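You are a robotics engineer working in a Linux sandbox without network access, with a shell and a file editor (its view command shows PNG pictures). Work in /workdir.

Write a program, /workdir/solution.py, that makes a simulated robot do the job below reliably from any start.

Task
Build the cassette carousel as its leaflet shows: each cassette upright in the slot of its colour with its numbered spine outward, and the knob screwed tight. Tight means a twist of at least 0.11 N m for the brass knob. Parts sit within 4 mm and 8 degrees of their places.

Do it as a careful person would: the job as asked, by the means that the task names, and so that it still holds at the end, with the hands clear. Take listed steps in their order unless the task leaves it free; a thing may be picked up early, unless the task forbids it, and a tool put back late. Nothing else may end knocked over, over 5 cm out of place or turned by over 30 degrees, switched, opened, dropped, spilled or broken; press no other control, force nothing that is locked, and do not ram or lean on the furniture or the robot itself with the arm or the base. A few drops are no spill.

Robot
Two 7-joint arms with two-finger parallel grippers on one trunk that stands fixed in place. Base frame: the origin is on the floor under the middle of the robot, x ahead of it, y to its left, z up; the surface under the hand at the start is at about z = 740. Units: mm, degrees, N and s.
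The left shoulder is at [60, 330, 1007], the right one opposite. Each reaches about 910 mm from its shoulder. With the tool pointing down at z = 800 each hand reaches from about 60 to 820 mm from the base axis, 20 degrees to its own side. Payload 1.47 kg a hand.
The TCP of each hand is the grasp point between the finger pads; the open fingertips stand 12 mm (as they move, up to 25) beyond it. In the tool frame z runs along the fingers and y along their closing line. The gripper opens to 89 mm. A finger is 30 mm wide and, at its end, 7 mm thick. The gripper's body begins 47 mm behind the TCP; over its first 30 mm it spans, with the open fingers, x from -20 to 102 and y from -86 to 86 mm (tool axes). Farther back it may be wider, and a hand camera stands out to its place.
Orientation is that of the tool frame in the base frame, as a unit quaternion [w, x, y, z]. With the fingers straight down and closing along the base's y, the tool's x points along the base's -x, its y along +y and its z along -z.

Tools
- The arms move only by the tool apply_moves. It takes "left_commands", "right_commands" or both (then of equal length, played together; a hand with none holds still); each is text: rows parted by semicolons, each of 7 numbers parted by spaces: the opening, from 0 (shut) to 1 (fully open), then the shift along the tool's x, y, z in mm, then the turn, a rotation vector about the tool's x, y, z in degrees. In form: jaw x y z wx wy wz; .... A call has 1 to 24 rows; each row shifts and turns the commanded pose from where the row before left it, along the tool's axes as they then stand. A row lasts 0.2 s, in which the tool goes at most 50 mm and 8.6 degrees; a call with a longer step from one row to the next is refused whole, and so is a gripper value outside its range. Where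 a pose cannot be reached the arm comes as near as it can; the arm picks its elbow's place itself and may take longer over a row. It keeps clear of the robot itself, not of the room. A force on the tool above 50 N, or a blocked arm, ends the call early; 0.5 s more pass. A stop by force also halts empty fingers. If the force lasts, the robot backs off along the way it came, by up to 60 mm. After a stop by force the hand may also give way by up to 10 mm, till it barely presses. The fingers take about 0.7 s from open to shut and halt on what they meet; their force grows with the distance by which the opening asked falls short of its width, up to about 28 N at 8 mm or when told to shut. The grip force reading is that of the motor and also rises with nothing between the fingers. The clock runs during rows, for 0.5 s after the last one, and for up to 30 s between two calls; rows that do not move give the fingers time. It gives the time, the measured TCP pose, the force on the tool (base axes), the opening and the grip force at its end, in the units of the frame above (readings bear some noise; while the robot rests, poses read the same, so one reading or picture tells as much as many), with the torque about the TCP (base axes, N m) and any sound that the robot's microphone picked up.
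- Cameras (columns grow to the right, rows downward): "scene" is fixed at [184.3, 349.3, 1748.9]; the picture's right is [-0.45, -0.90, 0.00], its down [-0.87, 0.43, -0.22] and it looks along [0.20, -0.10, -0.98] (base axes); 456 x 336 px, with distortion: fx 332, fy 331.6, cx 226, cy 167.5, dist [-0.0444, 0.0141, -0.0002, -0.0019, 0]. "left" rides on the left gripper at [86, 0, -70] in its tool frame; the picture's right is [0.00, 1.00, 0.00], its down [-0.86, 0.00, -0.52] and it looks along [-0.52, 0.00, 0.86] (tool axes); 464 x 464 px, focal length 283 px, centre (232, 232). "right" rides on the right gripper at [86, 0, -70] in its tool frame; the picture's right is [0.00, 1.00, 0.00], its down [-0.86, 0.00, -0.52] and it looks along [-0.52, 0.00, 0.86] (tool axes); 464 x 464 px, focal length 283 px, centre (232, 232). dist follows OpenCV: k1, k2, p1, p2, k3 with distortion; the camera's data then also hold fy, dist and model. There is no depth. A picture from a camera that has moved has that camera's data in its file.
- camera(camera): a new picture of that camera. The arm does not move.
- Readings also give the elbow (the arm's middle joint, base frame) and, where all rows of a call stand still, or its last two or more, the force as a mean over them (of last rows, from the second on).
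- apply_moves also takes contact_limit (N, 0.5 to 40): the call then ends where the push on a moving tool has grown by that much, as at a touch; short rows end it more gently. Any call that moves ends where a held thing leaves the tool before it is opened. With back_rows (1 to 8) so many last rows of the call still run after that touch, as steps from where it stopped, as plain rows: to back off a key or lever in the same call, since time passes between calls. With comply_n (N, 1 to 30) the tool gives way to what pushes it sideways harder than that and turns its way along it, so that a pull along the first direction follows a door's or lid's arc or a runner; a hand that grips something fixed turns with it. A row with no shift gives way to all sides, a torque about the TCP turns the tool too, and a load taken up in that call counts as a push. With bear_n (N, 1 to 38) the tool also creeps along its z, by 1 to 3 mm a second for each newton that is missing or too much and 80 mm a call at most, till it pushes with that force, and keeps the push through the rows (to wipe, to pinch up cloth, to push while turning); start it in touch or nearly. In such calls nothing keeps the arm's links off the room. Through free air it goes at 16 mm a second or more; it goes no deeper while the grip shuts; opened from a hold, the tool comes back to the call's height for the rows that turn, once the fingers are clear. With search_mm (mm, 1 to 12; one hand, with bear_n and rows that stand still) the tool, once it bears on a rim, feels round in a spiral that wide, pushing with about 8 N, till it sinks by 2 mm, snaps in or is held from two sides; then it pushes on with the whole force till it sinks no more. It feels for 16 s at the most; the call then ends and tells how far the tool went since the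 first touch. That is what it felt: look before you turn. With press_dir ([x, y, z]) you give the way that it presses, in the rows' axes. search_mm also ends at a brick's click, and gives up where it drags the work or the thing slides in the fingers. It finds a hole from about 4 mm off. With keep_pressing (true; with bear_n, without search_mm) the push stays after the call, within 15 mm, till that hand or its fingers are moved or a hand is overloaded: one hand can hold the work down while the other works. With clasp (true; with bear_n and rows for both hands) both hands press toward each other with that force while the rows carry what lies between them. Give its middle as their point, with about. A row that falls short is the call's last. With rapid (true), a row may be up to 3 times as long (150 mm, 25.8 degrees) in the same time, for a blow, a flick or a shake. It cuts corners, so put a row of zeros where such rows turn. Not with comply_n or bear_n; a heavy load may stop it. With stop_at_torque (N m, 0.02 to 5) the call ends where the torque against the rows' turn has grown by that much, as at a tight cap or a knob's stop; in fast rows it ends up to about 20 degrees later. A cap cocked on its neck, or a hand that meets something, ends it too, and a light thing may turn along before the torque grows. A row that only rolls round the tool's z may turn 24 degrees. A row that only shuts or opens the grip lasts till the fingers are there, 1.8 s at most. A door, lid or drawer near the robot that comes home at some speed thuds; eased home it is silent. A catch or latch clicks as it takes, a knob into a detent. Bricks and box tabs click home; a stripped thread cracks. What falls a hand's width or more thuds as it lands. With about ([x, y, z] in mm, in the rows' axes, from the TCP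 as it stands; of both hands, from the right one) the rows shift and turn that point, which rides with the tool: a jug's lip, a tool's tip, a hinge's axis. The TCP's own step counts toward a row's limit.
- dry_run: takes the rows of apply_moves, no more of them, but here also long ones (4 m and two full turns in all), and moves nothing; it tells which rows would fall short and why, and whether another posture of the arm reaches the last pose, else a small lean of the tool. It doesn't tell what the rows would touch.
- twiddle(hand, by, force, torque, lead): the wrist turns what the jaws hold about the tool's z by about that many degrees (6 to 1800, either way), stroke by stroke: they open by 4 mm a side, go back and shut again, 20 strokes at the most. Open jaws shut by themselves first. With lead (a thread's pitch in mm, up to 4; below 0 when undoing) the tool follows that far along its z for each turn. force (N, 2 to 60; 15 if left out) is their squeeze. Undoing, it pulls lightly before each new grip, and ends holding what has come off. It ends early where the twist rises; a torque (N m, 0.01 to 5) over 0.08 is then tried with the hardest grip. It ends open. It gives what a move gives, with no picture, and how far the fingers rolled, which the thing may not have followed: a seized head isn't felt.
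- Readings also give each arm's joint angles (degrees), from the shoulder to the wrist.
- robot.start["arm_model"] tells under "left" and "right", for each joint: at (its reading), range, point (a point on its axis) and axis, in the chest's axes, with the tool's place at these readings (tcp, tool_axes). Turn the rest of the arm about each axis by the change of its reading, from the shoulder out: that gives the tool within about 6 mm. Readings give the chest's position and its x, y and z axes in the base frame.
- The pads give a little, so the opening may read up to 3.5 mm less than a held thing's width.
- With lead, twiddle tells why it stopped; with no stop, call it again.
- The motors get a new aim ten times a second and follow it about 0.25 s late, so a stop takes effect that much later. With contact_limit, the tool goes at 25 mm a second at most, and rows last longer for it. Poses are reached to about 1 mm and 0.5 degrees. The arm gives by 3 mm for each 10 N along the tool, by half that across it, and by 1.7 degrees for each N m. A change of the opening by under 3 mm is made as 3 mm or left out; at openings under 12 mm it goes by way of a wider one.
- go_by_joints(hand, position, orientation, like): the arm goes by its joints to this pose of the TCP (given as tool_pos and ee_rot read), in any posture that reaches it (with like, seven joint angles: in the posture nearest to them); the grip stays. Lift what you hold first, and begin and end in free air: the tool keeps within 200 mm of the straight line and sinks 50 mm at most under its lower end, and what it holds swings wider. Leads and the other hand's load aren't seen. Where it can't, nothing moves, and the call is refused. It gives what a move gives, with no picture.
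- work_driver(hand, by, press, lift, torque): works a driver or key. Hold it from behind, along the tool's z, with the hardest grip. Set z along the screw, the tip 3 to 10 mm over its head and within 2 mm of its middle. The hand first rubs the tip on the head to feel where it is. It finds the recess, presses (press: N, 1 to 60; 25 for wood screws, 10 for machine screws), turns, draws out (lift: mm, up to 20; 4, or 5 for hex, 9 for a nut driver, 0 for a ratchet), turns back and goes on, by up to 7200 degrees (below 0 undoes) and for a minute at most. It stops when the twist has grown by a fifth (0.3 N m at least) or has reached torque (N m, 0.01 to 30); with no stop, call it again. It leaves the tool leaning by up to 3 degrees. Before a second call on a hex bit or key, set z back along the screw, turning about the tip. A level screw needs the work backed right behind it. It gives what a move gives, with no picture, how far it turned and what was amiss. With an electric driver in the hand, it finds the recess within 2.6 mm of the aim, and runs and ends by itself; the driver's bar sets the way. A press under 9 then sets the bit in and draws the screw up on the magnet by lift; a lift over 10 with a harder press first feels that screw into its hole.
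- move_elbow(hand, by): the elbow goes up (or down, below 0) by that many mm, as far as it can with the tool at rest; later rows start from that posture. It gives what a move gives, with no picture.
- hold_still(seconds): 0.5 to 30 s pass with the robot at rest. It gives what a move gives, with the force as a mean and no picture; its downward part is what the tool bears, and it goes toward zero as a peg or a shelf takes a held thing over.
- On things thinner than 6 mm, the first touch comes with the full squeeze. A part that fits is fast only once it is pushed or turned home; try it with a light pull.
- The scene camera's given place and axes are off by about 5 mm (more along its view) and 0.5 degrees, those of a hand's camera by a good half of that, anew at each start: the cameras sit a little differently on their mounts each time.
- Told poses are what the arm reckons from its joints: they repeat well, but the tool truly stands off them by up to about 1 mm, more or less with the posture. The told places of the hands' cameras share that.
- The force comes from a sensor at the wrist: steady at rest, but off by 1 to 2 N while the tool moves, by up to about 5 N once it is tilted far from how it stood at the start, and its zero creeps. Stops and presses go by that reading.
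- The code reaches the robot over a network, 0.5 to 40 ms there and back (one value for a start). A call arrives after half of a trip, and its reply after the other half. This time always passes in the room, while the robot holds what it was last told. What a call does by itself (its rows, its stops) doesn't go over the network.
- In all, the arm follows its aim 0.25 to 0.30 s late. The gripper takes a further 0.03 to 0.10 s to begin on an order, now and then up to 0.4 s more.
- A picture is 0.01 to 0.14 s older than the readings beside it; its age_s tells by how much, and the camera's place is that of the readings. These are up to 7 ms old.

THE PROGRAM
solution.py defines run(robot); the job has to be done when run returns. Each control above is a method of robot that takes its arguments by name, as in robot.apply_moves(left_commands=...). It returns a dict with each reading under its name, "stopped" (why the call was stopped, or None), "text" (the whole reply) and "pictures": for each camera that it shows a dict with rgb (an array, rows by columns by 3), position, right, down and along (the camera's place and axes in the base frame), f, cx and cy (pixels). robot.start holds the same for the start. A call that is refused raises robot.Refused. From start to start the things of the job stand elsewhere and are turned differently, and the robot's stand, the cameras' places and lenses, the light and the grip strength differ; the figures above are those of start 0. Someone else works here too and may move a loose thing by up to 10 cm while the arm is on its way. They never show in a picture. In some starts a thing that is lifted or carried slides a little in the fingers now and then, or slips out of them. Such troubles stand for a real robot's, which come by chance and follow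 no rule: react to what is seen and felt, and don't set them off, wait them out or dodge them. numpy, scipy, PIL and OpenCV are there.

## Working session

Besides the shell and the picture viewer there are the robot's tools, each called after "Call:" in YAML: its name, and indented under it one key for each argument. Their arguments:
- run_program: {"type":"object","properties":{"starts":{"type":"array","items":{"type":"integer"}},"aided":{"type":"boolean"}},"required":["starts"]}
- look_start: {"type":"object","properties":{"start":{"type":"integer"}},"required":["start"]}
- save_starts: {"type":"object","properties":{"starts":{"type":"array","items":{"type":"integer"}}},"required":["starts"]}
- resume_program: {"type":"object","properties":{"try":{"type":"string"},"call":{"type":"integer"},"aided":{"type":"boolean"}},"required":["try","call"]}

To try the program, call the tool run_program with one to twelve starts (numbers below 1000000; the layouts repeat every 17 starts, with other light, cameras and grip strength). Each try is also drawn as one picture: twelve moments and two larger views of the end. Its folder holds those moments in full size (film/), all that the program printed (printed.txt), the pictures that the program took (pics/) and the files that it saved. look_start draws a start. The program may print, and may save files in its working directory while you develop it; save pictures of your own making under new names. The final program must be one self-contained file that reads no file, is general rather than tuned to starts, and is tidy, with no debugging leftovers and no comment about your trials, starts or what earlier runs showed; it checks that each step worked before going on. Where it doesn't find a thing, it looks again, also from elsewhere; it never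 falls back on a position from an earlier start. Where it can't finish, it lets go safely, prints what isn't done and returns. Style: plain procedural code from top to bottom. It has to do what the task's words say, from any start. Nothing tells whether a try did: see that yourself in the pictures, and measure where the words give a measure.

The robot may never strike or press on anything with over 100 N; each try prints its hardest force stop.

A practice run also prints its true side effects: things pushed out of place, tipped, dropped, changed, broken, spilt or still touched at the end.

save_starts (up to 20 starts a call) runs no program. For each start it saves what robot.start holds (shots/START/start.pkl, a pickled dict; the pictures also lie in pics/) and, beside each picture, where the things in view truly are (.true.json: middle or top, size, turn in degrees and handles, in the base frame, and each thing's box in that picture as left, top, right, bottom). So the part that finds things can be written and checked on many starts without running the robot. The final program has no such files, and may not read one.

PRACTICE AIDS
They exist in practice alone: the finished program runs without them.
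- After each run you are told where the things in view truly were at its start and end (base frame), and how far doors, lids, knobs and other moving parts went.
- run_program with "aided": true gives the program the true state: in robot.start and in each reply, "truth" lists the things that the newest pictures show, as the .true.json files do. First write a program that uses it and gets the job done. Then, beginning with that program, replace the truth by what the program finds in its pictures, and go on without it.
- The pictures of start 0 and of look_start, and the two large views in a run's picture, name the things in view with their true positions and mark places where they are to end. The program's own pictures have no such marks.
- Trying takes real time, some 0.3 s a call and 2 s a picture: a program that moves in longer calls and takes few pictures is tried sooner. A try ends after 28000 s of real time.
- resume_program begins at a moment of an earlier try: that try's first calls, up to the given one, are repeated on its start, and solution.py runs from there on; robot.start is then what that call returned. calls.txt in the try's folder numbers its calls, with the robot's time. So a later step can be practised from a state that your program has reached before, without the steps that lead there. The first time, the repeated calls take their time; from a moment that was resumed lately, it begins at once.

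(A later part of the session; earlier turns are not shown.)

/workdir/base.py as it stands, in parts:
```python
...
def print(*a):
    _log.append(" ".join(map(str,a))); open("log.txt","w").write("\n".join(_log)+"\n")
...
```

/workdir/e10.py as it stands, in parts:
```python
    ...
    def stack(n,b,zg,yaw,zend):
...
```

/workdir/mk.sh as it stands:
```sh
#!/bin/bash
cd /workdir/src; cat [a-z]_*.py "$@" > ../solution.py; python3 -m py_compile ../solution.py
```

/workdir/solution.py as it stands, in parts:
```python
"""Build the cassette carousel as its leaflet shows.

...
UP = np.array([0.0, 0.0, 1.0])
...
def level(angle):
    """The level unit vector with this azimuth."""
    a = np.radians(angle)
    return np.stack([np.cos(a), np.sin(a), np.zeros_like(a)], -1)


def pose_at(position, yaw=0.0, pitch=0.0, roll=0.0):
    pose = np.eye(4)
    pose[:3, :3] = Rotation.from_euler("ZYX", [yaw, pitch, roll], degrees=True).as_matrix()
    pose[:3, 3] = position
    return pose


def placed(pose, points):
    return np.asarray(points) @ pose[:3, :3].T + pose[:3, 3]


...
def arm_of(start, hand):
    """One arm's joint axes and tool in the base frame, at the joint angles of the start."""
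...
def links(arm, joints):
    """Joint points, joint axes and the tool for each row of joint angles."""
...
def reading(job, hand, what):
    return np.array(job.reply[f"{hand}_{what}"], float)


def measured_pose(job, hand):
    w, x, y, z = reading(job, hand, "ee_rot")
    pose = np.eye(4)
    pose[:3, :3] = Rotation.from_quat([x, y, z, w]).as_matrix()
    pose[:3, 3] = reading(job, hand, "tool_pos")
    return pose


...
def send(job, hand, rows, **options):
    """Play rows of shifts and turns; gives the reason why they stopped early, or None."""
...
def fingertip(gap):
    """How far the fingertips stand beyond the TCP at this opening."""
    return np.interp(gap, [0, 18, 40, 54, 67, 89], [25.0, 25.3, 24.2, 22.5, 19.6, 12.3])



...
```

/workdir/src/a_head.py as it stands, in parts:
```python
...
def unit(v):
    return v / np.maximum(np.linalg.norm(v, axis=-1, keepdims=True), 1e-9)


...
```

```bash
cd /workdir; for d in $(ls -d runs/* | tail -2); do cut -c1-230 $d/log.txt; done
```

```text
survey [ 402.9  374.7 1038.   118.4   25. ] err [0.2 0.2 0.4 0.1 0.1] J [ -5 -15  10 112 -18  96 123] dJ [0 0 0 0 0 0 0] room [43.8] elb [  30  317 1303] 1.9 
    down [ -5 -16  11 122 -17  87 125] [  28  317 1303] 
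survey [ 627.8  361.6 1035.7   29.8   31. ] err [ 0.3  0.  -0.1  0.2 -0. ] J [ -2   0   3 116 -24  39  46] dJ [-1  0  1  0  0  0  0] room [27.7] elb [ 108  329 1300] 2.4 
    down [ -2   0   3 116 -24  39  45] [ 108  329 1300] 
survey [ 644.7  141.4 1035.7  -17.9   31. ] err [-0.5 -1.2 -0.   0.2  0. ] J [ 16   5   1 111   0  32   0] dJ [-1  0  1  0  0  0  0] room [20.2] elb [ 137  305 1293] 1.7 
survey [ 619.9  -78.8 1035.7  -57.2   31. ] err [ 0.2 -0.1 -0.  -0.1 -0.1] J [ 32  22   0  87  17  42 -34] dJ [0 0 0 0 0 0 0] room [30.9] elb [ 194  242 1257] 1.5 
survey [ 405.3  -87.1 1038.  -151.    25. ] err [-0.3 -0.2  0.5 -0.  -0. ] J [  38   18    2   83   22   87 -113] dJ [-1  0  2  0  0  0  0] room [40.8] elb [ 170  239 1268] 2.3 
survey [ 389.8  122.6 1037.4  -60.7   20. ] err [ 0.2  0.5 -0.1  0.1  0.3] J [  4 -32  18 138  26  59 -50] dJ [ 1  0 -1  0  0  0  0] room [34.8] elb [ -56  321 1281] 2.1 
    down [  3 -32  18 138  25  59 -50] [ -54  321 1282] 
spin [ 485.   109.  1000.  -152.5    0. ] err [ 0.5  0.1 -0.1 -0.2  0.2] J [  22    0    4  105    0   74 -125] dJ [-4  0  4  0  0  0  0] room [42.] elb [ 107  305 1300] 2.3 
    down [  22    0    4  110    0   68 -124] [ 109  305 1300] 
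spin [ 485.   109.  1000.   -27.5    0. ] err [ 0.3 -0.3  0.4  0.1  0.1] J [ 22   0   5 108   0  71   0] dJ [-5  0  5  0  0  0  0] room [59.9] elb [ 107  304 1299] 3.3 
    down [ 22   0   5 110   0  68   0] [ 109  305 1299] 
spin [ 485.   109.  1000.    97.5    0. ] err [0.4 0.3 0.3 0.  0.1] J [ 21   0   5 108   0  71 124] dJ [-5  0  5  0  0  0  0] room [42.] elb [ 107  306 1300] 3.3 
    down [ 21   0   5 110   0  68 125] [ 109  304 1298] 
foot [485.  109.  975.  -27.5   0. ] err [-0.4 -0.1 -0.4  0.1  0.2] J [ 20   0   6 108   0  71   0] dJ [-6  0  6  0  0  0  0] room [59.9] elb [ 107  305 1300] 3.3 
    down [ 20   1   7 113   0  65   0] [ 115  303 1298] 
column [237.  180.  895.  -40.2   0. ] err [-0.1  0.3 -0.6  0.   0.1] J [  3 -57  23 147  20  87 -24] dJ [1 0 0 0 0 0 0] room [26.2] elb [-160  321 1205] 1.9 
    down [  6 -55  33 165  28  67 -25] [-156  326 1210] 
crown [282.  -79.  850.  -61.5   0. ] err [-0.5 -0.6  0.3 -0.  -0. ] J [ 57  -2   3 110   0  71   0] dJ [-3  0  3  0  0  0  0] room [59.5] elb [  78  293 1302] 2.0 
    down [ 56   8   5 127   0  44   0] [ 109  248 1288] 
knob [322. 208. 855. -25.   0.] err [-0.2  0.5 -0.6 -0.  -0.1] J [  2 -39  17 141  11  77 -11] dJ [1 0 0 0 0 0 0] room [32.2] elb [ -89  320 1264] 2.1 
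    down [  3 -27  22 161  14  45 -11] [ -34  315 1289] 
platter [ 476.  -118.   880.   -47.1    0. ] err [ 0.1 -0.5  0.   0.2  0. ] J [46 28  1 69  0 81  0] dJ [-1  0  1  0  0  0  0] room [28.] elb [ 188  195 1239] 2.3 
    down [45 31  2 88 -1 60  0] [ 198  187 1229] 
green [398. 394. 925.   0.   0.] err [ 0.7 -0.6 -0.1 -0.1 -0. ] J [-10 -26   0 133   0  72 -10] dJ [0 0 0 0 0 0 0] room [39.8] elb [ -20  316 1293] 2.9 
    down [-10 -21   0 145   0  56 -10] [   1  320 1299] 
yellow [502. 256. 925.   0.   0.] err [-0.4  1.3 -0.7  0.1 -0.1] J [ -2  -5  11 114   1  71   8] dJ [-3  0  3  0  0  0  0] room [58.5] elb [  82  319 1304] 2.0 
    down [ -2  -1  11 125   0  55   9] [ 104  321 1301] 
survey [ 402.9  374.7 1038.   118.3   25. ] err [-0.1 -0.1 -0.4  0.2  0. ] J [ -5 -16  10 118 -17  91 124] dJ [0 0 0 0 0 0 0] room [42.3] elb [  29  318 1302] 1.6 
    down [ -5 -16  10 122 -18  87 125] [  30  317 1303] 
survey [ 627.8  361.6 1035.7   29.8   31. ] err [-0.1  0.2 -0.8  0.1 -0. ] J [ -2   0   2 116 -24  39  46] dJ [0 0 0 0 0 0 0] room [27.7] elb [ 108  329 1301] 2.4 
    down [ -2   0   2 116 -24  39  46] [ 108  329 1301] 
survey [ 644.7  141.4 1035.7  -17.9   31. ] err [ 0.5 -0.9 -0.2 -0.  -0.1] J [ 16   5   1 110   0  32   0] dJ [-1  0  1  0  0  0  0] room [20.4] elb [ 138  304 1293] 1.7 
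    down [ 16   5   1 111   0  32   0] [ 137  306 1294] 
survey [ 619.9  -78.8 1035.7  -57.2   31. ] err [ 0.5  1.3  0.2 -0.   0. ] J [ 32  22   1  87  17  43 -33] dJ [-1  0  1  0  0  0  0] room [31.] elb [ 196  243 1257] 2.2 
survey [ 405.3  -87.1 1038.  -151.    25. ] err [-0.4  1.9 -0.3  0.1 -0.1] J [  38   18    1   83   22   87 -113] dJ [-1  0  1  0  0  0  0] room [40.8] elb [ 169  240 1269] 2.4 
survey [ 389.8  122.6 1037.4  -60.7   20. ] err [-0.2 -0.4 -0.2 -0.  -0.1] J [  4 -32  18 138  26  59 -50] dJ [ 1  0 -1  0 -1  0  0] room [34.7] elb [ -54  322 1280] 2.8 
spin [ 641.9  147.6 1000.  -142.4    0. ] err [-0.1  0.5  0.2 -0.1 -0. ] J [  17   28    0   67    0   84 -125] dJ [0 0 0 0 0 0 0] room [25.] elb [ 237  274 1239] 3.0 
    down [  17   27    0   74    0   78 -125] [ 234  275 1242] 
spin [ 641.9  147.6 1000.   -17.4    0. ] err [ 0.3 -0.4  0.5  0.   0.2] J [17 27  0 70  0 81  0] dJ [0 0 0 0 0 0 0] room [28.6] elb [ 234  274 1241] 3.3 
    down [17 27  0 74  0 78  0] [ 235  275 1242] 
spin [ 641.9  147.6 1000.   107.6    0. ] err [ 0.2 -0.3  0.9 -0.  -0.2] J [ 18  27  -1  70   0  81 124] dJ [ 1  0 -1  0  0  0  0] room [28.6] elb [ 233  273 1241] 3.2 
    down [ 18  27  -1  73   0  78 124] [ 233  272 1240] 
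foot [749.  114.  975.  -17.4  20. ] err [ 0.  -0.1  0.8 -0.  -0.1] J [16 36  0 64  0 59  0] dJ [0 0 0 0 0 0 0] room [22.3] elb [ 266  267 1213] 3.3 
    down [16 36  0 71  0 52  0] [ 267  267 1212] 
bearing [537.  365.  850.    4.2   0. ] err [ 0.3 -0.6  0.  -0.1  0. ] J [  3   0  -7 108   0  71   0] dJ [ 7  0 -7  0  0  0  0] room [59.9] elb [ 112  334 1300] 2.4 
    down [  2  10  -7 124   1  44  -1] [ 165  331 1285] 
column [542.  95. 895. -26.   0.] err [-0.3  0.6 -0.3 -0.   0. ] J [25 11  0 94  0 74  0] dJ [0 0 0 0 0 0 0] room [52.1] elb [ 158  282 1283] 1.9 
    down [ 25  16   0 107   0  55   0] [ 181  271 1273] 
crown [506.  -69.  850.  -41.8   0. ] err [ 0.4 -1.1 -0.1 -0.  -0.2] J [41 25  1 74  0 80  0] dJ [0 0 0 0 0 0 0] room [32.9] elb [ 190  214 1249] 1.1 
    down [40 31  1 93  0 55  0] [ 208  201 1229] 
knob [862.  278.  855.   -3.7  40. ] err [ 0.  -0.2 -0.3 -0.3 -0.3] J [ 3 42  0 64  0 33  0] dJ [0 0 0 0 0 0 0] room [20.8] elb [ 296  314 1187] 1.7 
    down [ 4 53  0 73  0 12  0] [ 325  310 1138] 
platter [ 743.  -144.   880.   -34.8   40. ] err [-0.3 -1.6 -0.1  0.2 -0.3] J [34 52  0 47 -1 40  0] dJ [ 0  0  0 -1 -1  0  0] room [6.] elb [ 278  179 1143] 1.4 
    down [33 58  1 60 -1 21  0] [ 289  175 1116] 
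green [648. 394. 925.   0.   0.] err [-0.3  0.4  0.8  0.2  0.3] J [  8  24 -20  77   8  79 -11] dJ [0 0 0 0 0 0 0] room [35.3] elb [ 226  323 1254] 1.5 
    down [  9  26 -19  89   9  65 -12] [ 236  319 1246] 
yellow [752. 256. 925.   0.  10.] err [ 0.1 -0.4  0.1 -0.2 -0. ] J [ 6 41  0 52 -1 76  6] dJ [0 0 0 0 0 0 0] room [10.4] elb [ 291  304 1193] 1.4 
    down [ 6 40  0 69 -1 60  7] [ 287  305 1196] 
```

```bash
cd /workdir; cat > ds.py <<'EOF'
import pickle,glob,cv2,numpy as np
def load(run):
    out=[]
    for f in sorted(glob.glob(run+'/p[0-9]*.pkl')):
        p=pickle.load(open(f,'rb')); p['rgb']=cv2.imdecode(np.frombuffer(p.pop('png'),np.uint8),1); out.append(p)
    return out
def short(n): return n.replace('carousel ','').replace('brass ','').split()[0]
def truth(p): return {short(a['name']):a for a in p['truth'] or []}
def mont(ims,n):
    h=max(i.shape[0] for i in ims);w=max(i.shape[1] for i in ims)
    o=np.zeros((h*((len(ims)+n-1)//n),w*n,3),np.uint8)
    for k,i in enumerate(ims): o[k//n*h:k//n*h+i.shape[0],k%n*w:k%n*w+i.shape[1]]=i
    return o
def show(ims,n,name='m'): cv2.imwrite(f'/workdir/v/{name}.png',mont(ims,n)[:,:,::-1])
def proj(p,X):
    d=np.asarray(X,float)-p['position']; z=d@p['along']; return np.stack([p['cx']+p['f']*(d@p['right'])/z,p['cy']+p['f']*(d@p['down'])/z],-1)-.5
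EOF
python3 - <<'EOF'
import sys; sys.path.insert(0,'/workdir')
from ds import *
import solution as S
P=load('/workdir/runs/022_start8')
ims=[]
for i in (0,1,8,15,2,3):
    p=P[i]; im=cv2.resize(p['rgb'],None,fx=1.3,fy=1.3)
    for y,c in ((500,(0,255,0)),(550,(255,0,0))):
        for x in range(450,1000,25):
            X=np.array([x,y,740.])
            if (X-p['position'])@p['along']>50:
                u=(proj(p,X)+.5)*1.3; cv2.circle(im,(int(u[0]),int(u[1])),2,c,-1)
    ims.append(im[::-1,::-1])
show(ims,3)
st=pickle.load(open('/workdir/shots/8/start.pkl','rb')); A=S.arm_of(st,'left')
L=S.links(A,np.array([[-36.5,30.3,39.9,88.5,-20.8,68.4,6.5],[-65.2, 28.3, 111.2, 118.0, -7.9, 61.3, -57.8],[-140.9, 58.1, 153.9, 146.4, -21.8, 88.8, 27.2]]))
print(L.points[:,3].round(),L.axes[:,3].round(2),L.points[:,5].round())
EOF
```

```text
[[ 227.  412. 1239.]
 [ 156.  421. 1274.]
 [ -99.  489. 1202.]] [[-0.01  0.95 -0.32]
 [ 0.67  0.59 -0.44]
 [ 0.39  0.84 -0.37]] [[ 573.  396. 1182.]
 [ 379.  150. 1251.]
 [ 224.  370. 1267.]]
```

View /workdir/v/m.png

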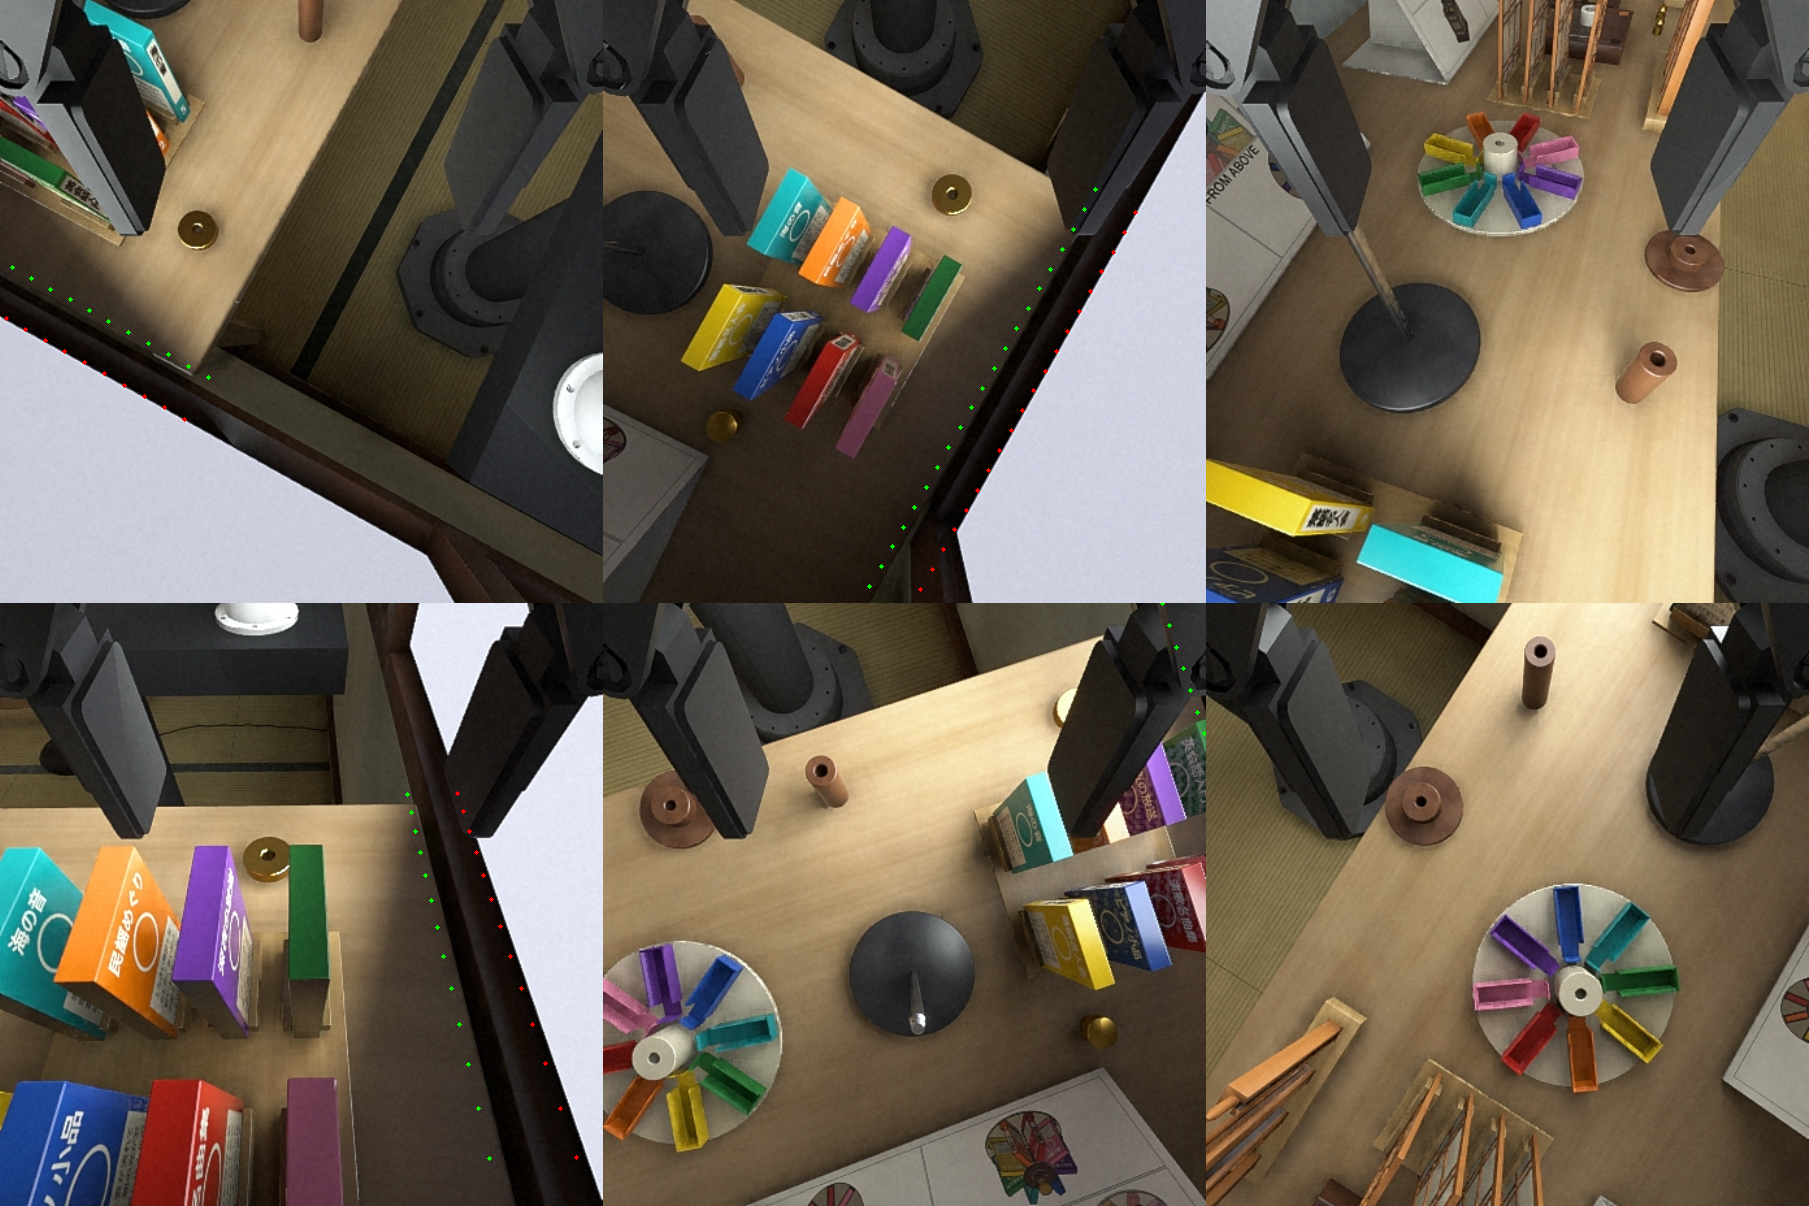

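```bash
cd /workdir/src; cat > c_shapes.py <<'EOF'

# ---------------------------------------------------------------- shapes of the parts

def convex(corners):
    """A convex piece: its bounding planes, and points along its edges with the two faces at each."""
    hull = ConvexHull(corners)
    normals, rows = hull.equations[:, :3], []
    for face, (vertices, neighbours) in enumerate(zip(hull.simplices, hull.neighbors)):
        for k, other in enumerate(neighbours):
            if other > face and normals[face] @ normals[other] < 0.99999:
                a, b = hull.points[np.delete(vertices, k)]
                count = int(np.ceil(np.linalg.norm(b - a) / 4))
                rows += [[a + (b - a) * (i + 0.5) / count, (b - a) / count, normals[face], normals[other]]
                         for i in range(count)]
    return SimpleNamespace(planes=np.unique(hull.equations.round(5), axis=0), edges=np.array(rows),
                           corners=hull.points)


def lathe(*profile):
    """A round piece from (radius, height) pairs."""
    sides = 24 if max(r for r, _ in profile) < 8 else 48
    ring = level(np.arange(sides) * 360 / sides) * (1 + (np.pi / sides) ** 2 / 3)
    return convex(np.vstack([ring * r + UP * z for r, z in profile]))


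def block(xs, ys, zs, yaw=0.0):
    return convex(placed(pose_at([0, 0, 0], yaw), [[x, y, z] for x in xs for y in ys for z in zs]))


def shape(*pieces):
    corners = np.vstack([p.corners for p in pieces])
    return SimpleNamespace(pieces=pieces, edges=np.vstack([p.edges for p in pieces]), corners=corners,
                           height=corners[:, 2].max(), radius=np.linalg.norm(corners[:, :2], axis=1).max())


def bore(height):
    return lathe((5.4, -0.05), (5.4, height + 0.05))


SLOTS = ["red", "orange", "yellow", "green", "teal", "blue", "purple", "pink"]    # anticlockwise
HUES = [357, 27, 49, 130, 182, 222, 270, 330]
CASSETTE = shape(block((-34.5, 34.5), (-8.5, 8.5), (0, 109)))                      # the spine faces +x
CASSETTE_TOP = shape(block((-34.5, 34.5), (-8.5, 8.5), (108.9, 109)))
SHAPES = {
    "foot": shape(lathe((66, 0), (66, 9), (63, 12.5), (12, 20.5)),
                  lathe((5, 15), (5, 170)), lathe((4, 165), (4, 181), (3, 182))),
    "bearing": shape(lathe((20, 0), (20, 11)), bore(11)),
    "platter": shape(lathe((105, 0), (105, 4)), lathe((20.5, 1), (20.5, 46)), bore(46),
                     *[block((48, 103.5), (-11.5, 11.5), (3, 20), 45 * k) for k in range(8)]),
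    "column": shape(lathe((13.5, 0), (13.5, 72)), bore(72)),
    "crown": shape(lathe((40, 0), (40, 5.5)), lathe((19.5, 1), (19.5, 20)), bore(20)),
    "knob": shape(lathe((10.5, 0), (11, 16)), lathe((14, 14), (16, 17), (16, 25), (13, 29), (5, 31))),
    **{colour: CASSETTE for colour in SLOTS}}

EOF
cat > d_vision.py <<'EOF'

# ---------------------------------------------------------------- pictures

def corrected(view, lens):
    """The camera's true axes (as rows) and place, given how it sits off its told mount."""
    axes = Rotation.from_rotvec(lens[3:], degrees=True).as_matrix().T @ view.told_axes
    return axes, view.told_position + lens[:3] @ view.told_axes


def project(view, points):
    seen = (points - view.position.astype(points.dtype)) @ view.axes.T.astype(points.dtype)
    return seen[..., :2] * (view.focal / np.maximum(seen[..., 2:], 1)) + view.centre.astype(points.dtype)


def sample(image, pixels):
    flat = pixels.reshape(-1, pixels.shape[-2], 2).astype(np.float32)
    values = [cv2.remap(image, flat[k:k + 30000], None, cv2.INTER_LINEAR) for k in range(0, len(flat), 30000)]
    return np.concatenate(values).reshape(*pixels.shape[:-1], -1)


def clear_of_fingers(view, tool, gap):
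    """A mask of the pixels that the hand's own fingers and body leave free."""
    mask = np.ones(view.rgb.shape[:2], np.uint8)
    tip, inner = fingertip(gap), gap / 2
    parts = [[(x, y, -44) for x in (-30, 24) for y in (-55, 55)] + [(x, y, -68) for x in (-30, 24) for y in (-55, 55)]]
    for side in (-1, 1):
        parts.append([(x, side * (inner + y), tip + z) for x in (-16, 16)
                      for y, z in ((-0.5, 1), (8, 1), (13, -14), (13, -42), (-0.5, -42))])
        parts.append([(x, side * (inner + y), z) for x in (-14, 14)
                      for y, z in ((0, tip - 38), (16, tip - 36), (44, -50), (44, -64), (-inner + 4, -56))])
    for corners in parts:
        pixels = project(view, placed(tool, np.array(corners, float)))
        cv2.fillConvexPoly(mask, cv2.convexHull(pixels.round().astype(np.int32)), 0)
    return cv2.erode(mask, np.ones((5, 5), np.uint8), borderValue=0).astype(np.float32)


def make_view(picture, lens, tool, gap):
    """A picture with its camera, and maps of its edges' directions that don't depend on the light."""
    view = SimpleNamespace(
        told_axes=np.array([picture["right"], picture["down"], picture["along"]]),
        told_position=np.array(picture["position"]), focal=float(picture["f"]),
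        centre=np.array([picture["cx"] - 0.5, picture["cy"] - 0.5]), tool=tool,
        rgb=cv2.GaussianBlur(picture["rgb"].astype(np.float32), (0, 0), 0.7))
    view.axes, view.position = corrected(view, lens)
    free = clear_of_fingers(view, tool, gap)
    slope = (cv2.Scharr(view.rgb, -1, 1, 0) + 1j * cv2.Scharr(view.rgb, -1, 0, 1)) / 32
    doubled = np.sum(slope ** 2, -1)
    energy = np.abs(doubled).astype(np.float32)
    floor = (1.5 + 0.02 * view.rgb.mean(-1)) ** 2
    around = cv2.GaussianBlur(energy, (0, 0), 3.0) + floor
    doubled = doubled / np.sqrt((energy + floor) * around) * free
    view.sharp = np.dstack([doubled.real, doubled.imag, free]).astype(np.float32)
    view.soft = cv2.GaussianBlur(view.sharp, (0, 0), 1.6) * np.float32([1.6, 1.6, 1])
    return view


def look(job, hand):
    send(job, hand, [[0] * 6])
    picture = job.robot.camera(camera=hand)["pictures"][hand]
    return make_view(picture, job.arms[hand].lens, measured_pose(job, hand),
                     float(reading(job, hand, "finger_gap")))


def hidden(points, eye, pieces):
    """Which points have one of these pieces between them and the eye."""
    out = np.zeros(len(points), bool)
    for piece in pieces:
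        depth = points @ piece.planes[:, :3].T + piece.planes[:, 3] + 0.02
        rate = (eye - points) @ piece.planes[:, :3].T
        crossing = -depth / np.where(np.abs(rate) < 1e-9, 1e-9, rate)
        enters = np.where(rate < 0, crossing, 0).max(1)
        leaves = np.where(rate >= 0, crossing, 1).min(1)
        out |= np.maximum(enters, 0) < leaves
    return out


def outline(model, pose, view, blockers=()):
    """The model's visible edge points, each with its doubled direction in the picture and its weight."""
    eye = placed(np.linalg.inv(pose), view.position)
    points, tangents, first, second = model.edges.transpose(1, 0, 2)
    facing = [np.sum(normals * (eye - points), -1) > 0 for normals in (first, second)]
    rim = facing[0] != facing[1]
    keep = np.flatnonzero(rim | (facing[0] & (np.sum(first * second, -1) < 0.3)))
    keep = keep[~hidden(points[keep], eye, model.pieces)]
    for other, other_pose in blockers:
        back = np.linalg.inv(other_pose)
        keep = keep[~hidden(placed(back @ pose, points[keep]), placed(back, view.position), other.pieces)]
    world = placed(pose, points[keep])
    run = project(view, placed(pose, points[keep] + tangents[keep])) - project(view, world)
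    normal = run[:, 1] - 1j * run[:, 0]
    weight = np.minimum(np.abs(normal), 12) * np.where(rim[keep], 1.0, 0.5)
    doubled = np.exp(2j * np.angle(normal)) * weight
    return world.astype(np.float32), np.column_stack([doubled.real, doubled.imag, weight]).astype(np.float32)


def match(view, edge_map, points, weights):
    """For each set of outline points: the edge evidence found, and the length of outline in view."""
    if not len(weights):
        return np.zeros((2, len(points)))
    found = np.einsum("knc,nc->ck", sample(edge_map, project(view, points)), weights)
    return np.array([found[0] + found[1], found[2]])


def in_view(view, point, margin=40):
    pixel = project(view, np.asarray(point, float))
    return bool(np.all(pixel > -margin) and np.all(pixel < np.array(view.rgb.shape[1::-1]) + margin))


def scan(model, views, spots, poses):
    """Try the model, lying as in each of the poses, at every spot; gives the fits, spots by poses."""
    sums = np.zeros((2, len(spots), len(poses)))
    tiles = np.unique(spots[:, :2] // 60, axis=0, return_inverse=True)[1].ravel()
    for tile in range(tiles.max() + 1):
        members = np.flatnonzero(tiles == tile)
        middle = spots[members].mean(0)
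        shifts = (spots[members] - middle)[:, None].astype(np.float32)
        for view in views:
            if in_view(view, middle):
                for k, pose in enumerate(poses):
                    points, weights = outline(model, pose_at(middle) @ pose, view)
                    stride = len(points) // 70 + 1
                    sums[:, members, k] += match(view, view.soft, points[::stride] + shifts, weights[::stride] * stride)
    return sums[0] / (sums[1] + 60)


def refine(model, pose, views, spread, axes=np.eye(3), blockers=()):
    """The best pose near this one, and its fit. The spread is how far to shift along and turn about the axes."""
    random = np.random.default_rng(0)
    spread = np.array(spread, float)
    pivot = placed(pose, [0, 0, model.height / 2])

    def moved(change):
        out = np.eye(4)
        out[:3, :3] = Rotation.from_rotvec(axes @ change[3:], degrees=True).as_matrix()
        out[:3, 3] = pivot - out[:3, :3] @ pivot + axes @ change[:3]
        return out @ pose

    mean, scatter = np.zeros(6), np.diag(spread)
    for turn in range(12):
        if turn % 4 == 0:
            base, lines = mean, [outline(model, moved(mean), view, blockers) for view in views]
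        changes = mean + random.standard_normal((160, 6)) @ scatter
        shift, spin = (np.float32((changes - base)[:, k:k + 3] @ axes.T)[:, None] for k in (0, 3))
        sums = sum(match(view, view.soft if turn < 3 else view.sharp,
                         points + shift + np.cross(np.radians(spin), points - np.float32(pivot + axes @ base[:3])), weights)
                   for view, (points, weights) in zip(views, lines))
        fits = sums[0] / (sums[1] + 30)
        best = np.argsort(0.01 * np.sum((changes / np.maximum(spread, 1e-9)) ** 2, 1) - fits)[:20]
        scatter = 1.1 * np.linalg.qr((changes[best] - (changes[best].mean(0) + mean) / 2) / np.sqrt(20), "r")
        mean = changes[best].mean(0)
    return moved(mean), float(fits[best].mean())

EOF
cd ..; ./mk.sh; cat >> ds.py <<'EOF'
import solution as S
def mkview(p,lens=np.zeros(6)):
    r=p['read']; h=p['cam']; w,x,y,z=r[h+'_ee_rot']; T=np.eye(4); T[:3,:3]=S.Rotation.from_quat([x,y,z,w]).as_matrix(); T[:3,3]=r[h+'_tool_pos']
    v=S.make_view(p,lens,T,r[h+'_finger_gap']); v.p=p; v.tag=p['tag']; return v
def tpose(a):
    n=short(a['name']); yaw=a['yaw']-90
    return S.pose_at([a['centre'][0],a['centre'][1],a['foot_top_z'][0]],yaw)
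def draw(v,items,z=2,base=None,blockers=()):
    im=cv2.resize(v.p['rgb'] if base is None else base,None,fx=z,fy=z,interpolation=cv2.INTER_CUBIC)
    for m,pose in items:
        pts,w=S.outline(m,pose,v,blockers)
        for u in (S.project(v,pts)+.5)*z-.5:
            if abs(u).max()<5000: cv2.circle(im,(int(round(u[0]*16)),int(round(u[1]*16))),14,(0,255,0),-1,cv2.LINE_AA,4)
    return im
EOF
python3 - <<'EOF'
from ds import *
import time
P=load('runs/022_start7'); V=[mkview(p) for p in P]
T={}
for p in P: T.update(truth(p))
T={n:tpose(a) for n,a in T.items() if n in S.SHAPES}
ims=[]
for i in (2,7,13):
    v=V[i]; ims.append(draw(v,[(S.SHAPES[n],t) for n,t in T.items()],1.3))
for i in (2,7,13):
    v=V[i]; e=np.hypot(v.sharp[...,0],v.sharp[...,1]); g=np.dstack([e*120,e*120,e*120+(1-v.sharp[...,2])*80]).clip(0,255).astype(np.uint8); ims.append(cv2.resize(g,None,fx=1.3,fy=1.3))
show([i[::-1,::-1] for i in ims],3)
t=time.time(); print(S.refine(S.SHAPES['platter'],T['platter'],V[:6],[3,3,0,0,0,3])); print(time.time()-t)
EOF
```

```text
(array([[-9.96548627e-01,  8.30110438e-02,  0.00000000e+00,
         4.74670942e+02],
       [-8.30110438e-02, -9.96548627e-01,  0.00000000e+00,
        -1.14146570e+02],
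       [ 0.00000000e+00,  0.00000000e+00,  1.00000000e+00,
         7.40000000e+02],
       [ 0.00000000e+00,  0.00000000e+00,  0.00000000e+00,
         1.00000000e+00]]), 0.5476846098899841)
0.49874186515808105
```

View /workdir/v/m.png

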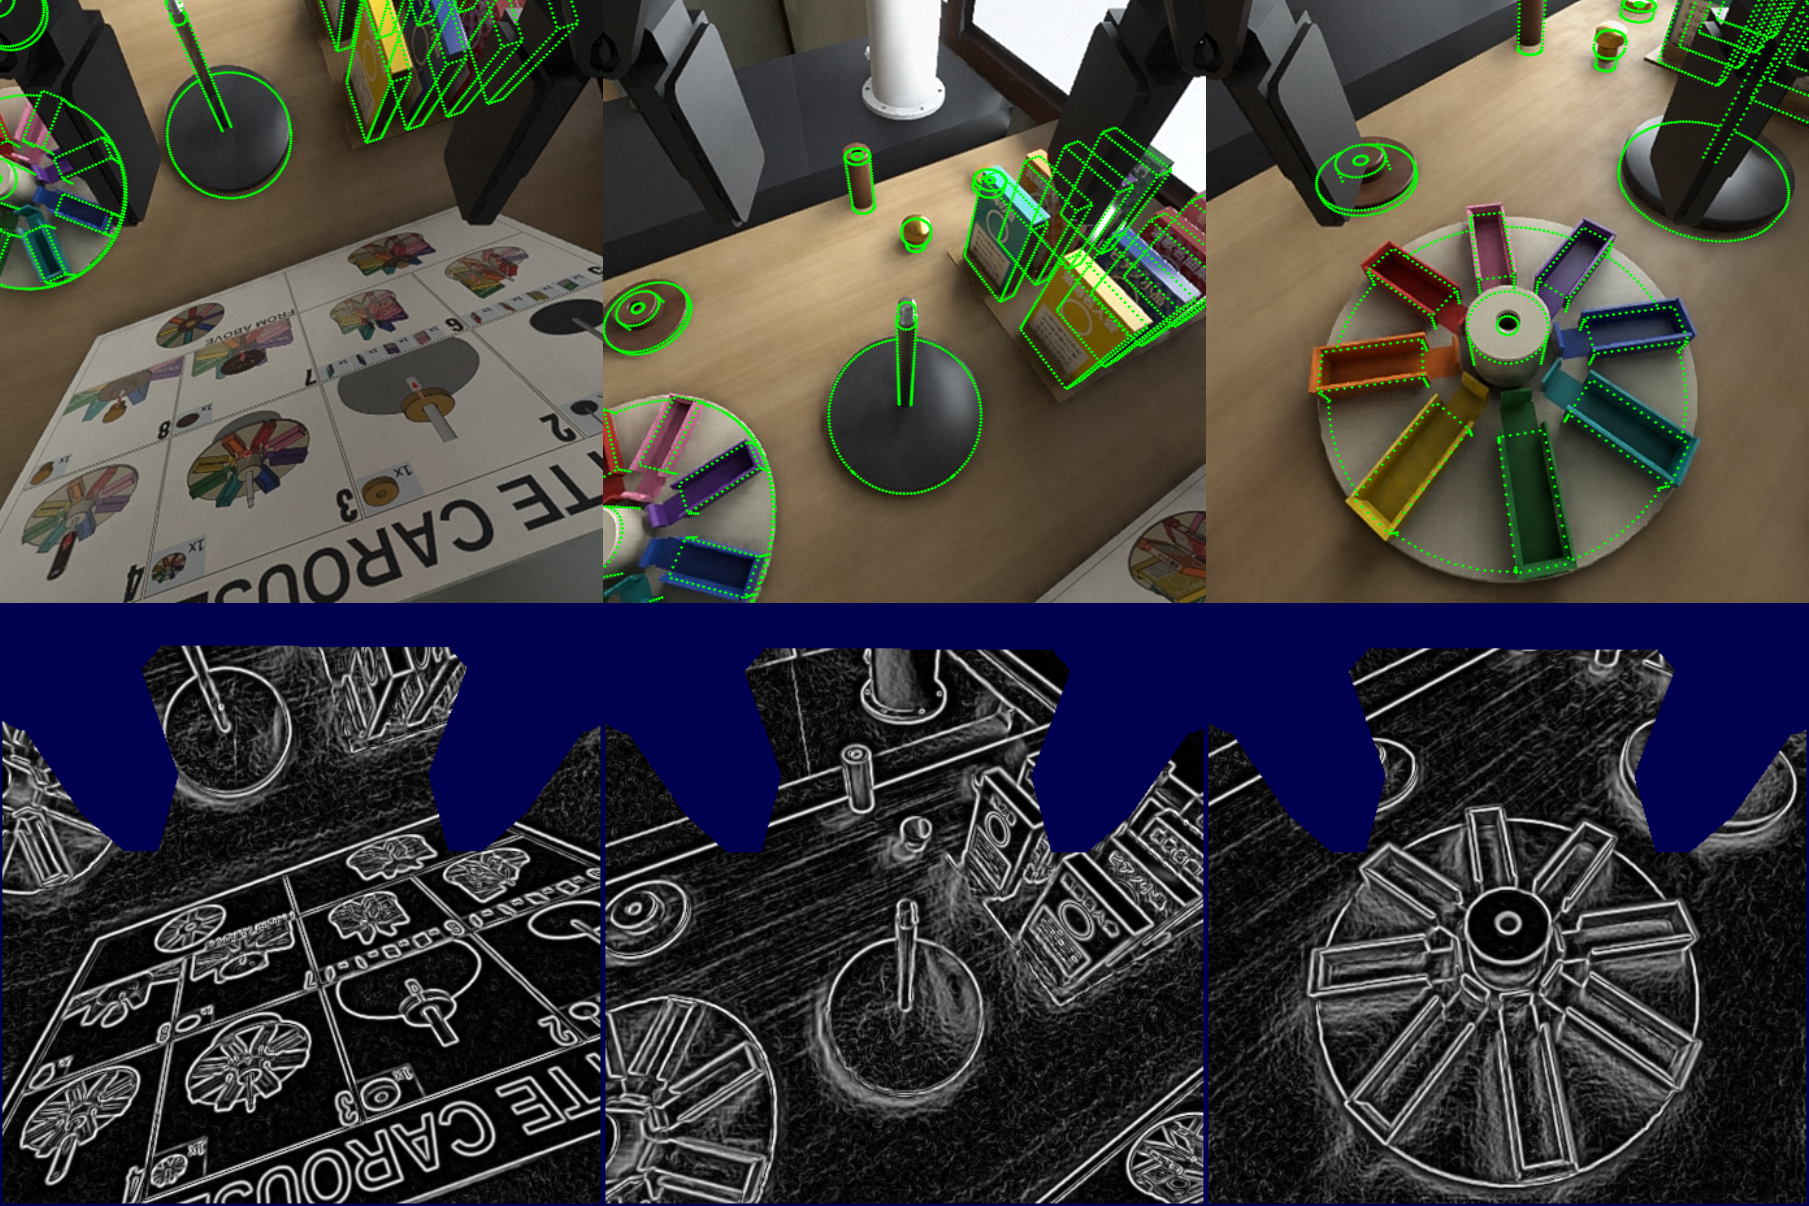

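```bash
cd /workdir; cat > sift.py <<'EOF'
from ds import *
from scipy.optimize import least_squares
def matches(V):
    sift=cv2.SIFT_create(contrastThreshold=0.015); F=[]
    for v in V:
        g=cv2.cvtColor(v.p['rgb'],cv2.COLOR_RGB2GRAY); g=cv2.createCLAHE(2,(4,4)).apply(g)
        k,d=sift.detectAndCompute(g,(v.sharp[...,2]>.5).astype(np.uint8))
        F.append((np.column_stack([(np.array([a.pt for a in k])-.25-v.centre)/v.focal,np.ones(len(k))]),d))
    M=[]
    for i in range(len(V)):
        for j in range(i):
            if np.linalg.norm(V[i].told_position-V[j].told_position)<40: continue
            m=[a for a,b in cv2.BFMatcher().knnMatch(F[i][1],F[j][1],k=2) if a.distance<.75*b.distance]
            if len(m)>5: M.append((i,j,F[i][0][[a.queryIdx for a in m]],F[j][0][[a.trainIdx for a in m]]))
    return M
def res(lens,V,M):
    C=[S.corrected(v,lens) for v in V]; out=[]
    for i,j,a,b in M:
        ra=a@C[i][0]; rb=b@C[j][0]; t=S.unit(C[j][1]-C[i][1])
        na=np.cross(t,ra); nb=np.cross(t,rb)
        e=np.sum(na*rb,1)/np.sqrt(np.sum((na@C[j][0].T)[:,:2]**2,1)+np.sum((nb@C[i][0].T)[:,:2]**2,1))
        out.append(e*283)
    return np.concatenate(out)
def calib(V):
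    M=matches(V); x=np.zeros(6)
    for sc in (3,1,.5):
        x=least_squares(lambda l:np.r_[res(l,V,M),l/[10,10,20,1,1,1]],x,loss='cauchy',f_scale=sc).x
    r=res(x,V,M); return x,(abs(r)<1).sum(),len(r),np.median(abs(r))
if __name__=='__main__':
    import sys
    np.set_printoptions(precision=2,suppress=True)
    out={}
    for run in sys.argv[1:]:
        V=[mkview(p) for p in load(run)]
        a=calib(V); print(run,'all',a); out[run]=a[0]
        print('   survey',calib(V[:6])); print('   survey+spin',calib(V[:9])); print('   rest',calib(V[6:]))
    pickle.dump(out,open('lens.pkl','wb'))
EOF
python3 sift.py runs/021_start0 runs/021_start8 runs/022_start7 runs/022_start8
```

```text
runs/021_start0 all (array([ 0.74, -1.76,  0.98,  0.06, -0.32, -0.57]), np.int64(287), 2055, np.float64(44.31950431374237))
   survey (array([ 28.07,   6.39, -53.29,  -0.21,  -4.34,  -1.52]), np.int64(34), 315, np.float64(42.00118268800959))
   survey+spin (array([-0.78, -2.9 ,  1.17, -0.07, -0.11, -0.5 ]), np.int64(171), 793, np.float64(40.11102475741427))
   rest (array([ 1.05, -0.4 , -1.33,  0.07, -0.35, -0.62]), np.int64(106), 725, np.float64(38.12524921521815))
runs/021_start8 all (array([ 0.5 , -0.83,  4.04, -0.12,  0.02,  0.15]), np.int64(245), 2665, np.float64(55.130104815788805))
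   survey (array([-13.99,   2.27,   6.27,   0.06,   1.66,  -0.27]), np.int64(45), 387, np.float64(26.052394781256126))
   survey+spin (array([-7.73, 12.78,  4.98,  1.61,  1.13,  0.76]), np.int64(95), 905, np.float64(37.07547460670023))
   rest (array([ -2.83, -10.14,  25.65,   1.55,   0.77,  -0.17]), np.int64(54), 1031, np.float64(62.29782317079918))
runs/022_start7 all (array([-1.23, -0.23,  5.14,  0.37,  0.07,  0.22]), np.int64(404), 3161, np.float64(45.24687439194276))
   survey (array([ -4.75,  28.58, -23.33,   3.4 ,   0.88,  -0.02]), np.int64(32), 498, np.float64(47.723249069233646))
   survey+spin (array([-1.28, -0.77,  6.9 ,  0.34,  0.05,  0.27]), np.int64(251), 1304, np.float64(33.53109309882336))
   rest (array([ 0.56, -1.04,  6.36,  0.36, -0.07, -0.13]), np.int64(166), 1158, np.float64(43.6157475830851))
runs/022_start8 all (array([ 0.  , -0.04,  4.48,  0.03,  0.12,  0.13]), np.int64(247), 3086, np.float64(62.70957946355189))
   survey (array([-4.73,  2.27,  9.83,  0.78,  0.82,  0.41]), np.int64(37), 457, np.float64(41.68510641375083))
   survey+spin (array([0.07, 0.17, 2.87, 0.07, 0.11, 0.17]), np.int64(121), 1027, np.float64(38.53451981405887))
   rest (array([ 1.16, 11.51,  2.6 ,  1.77,  0.05,  0.05]), np.int64(55), 1219, np.float64(73.07127489818386))
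```

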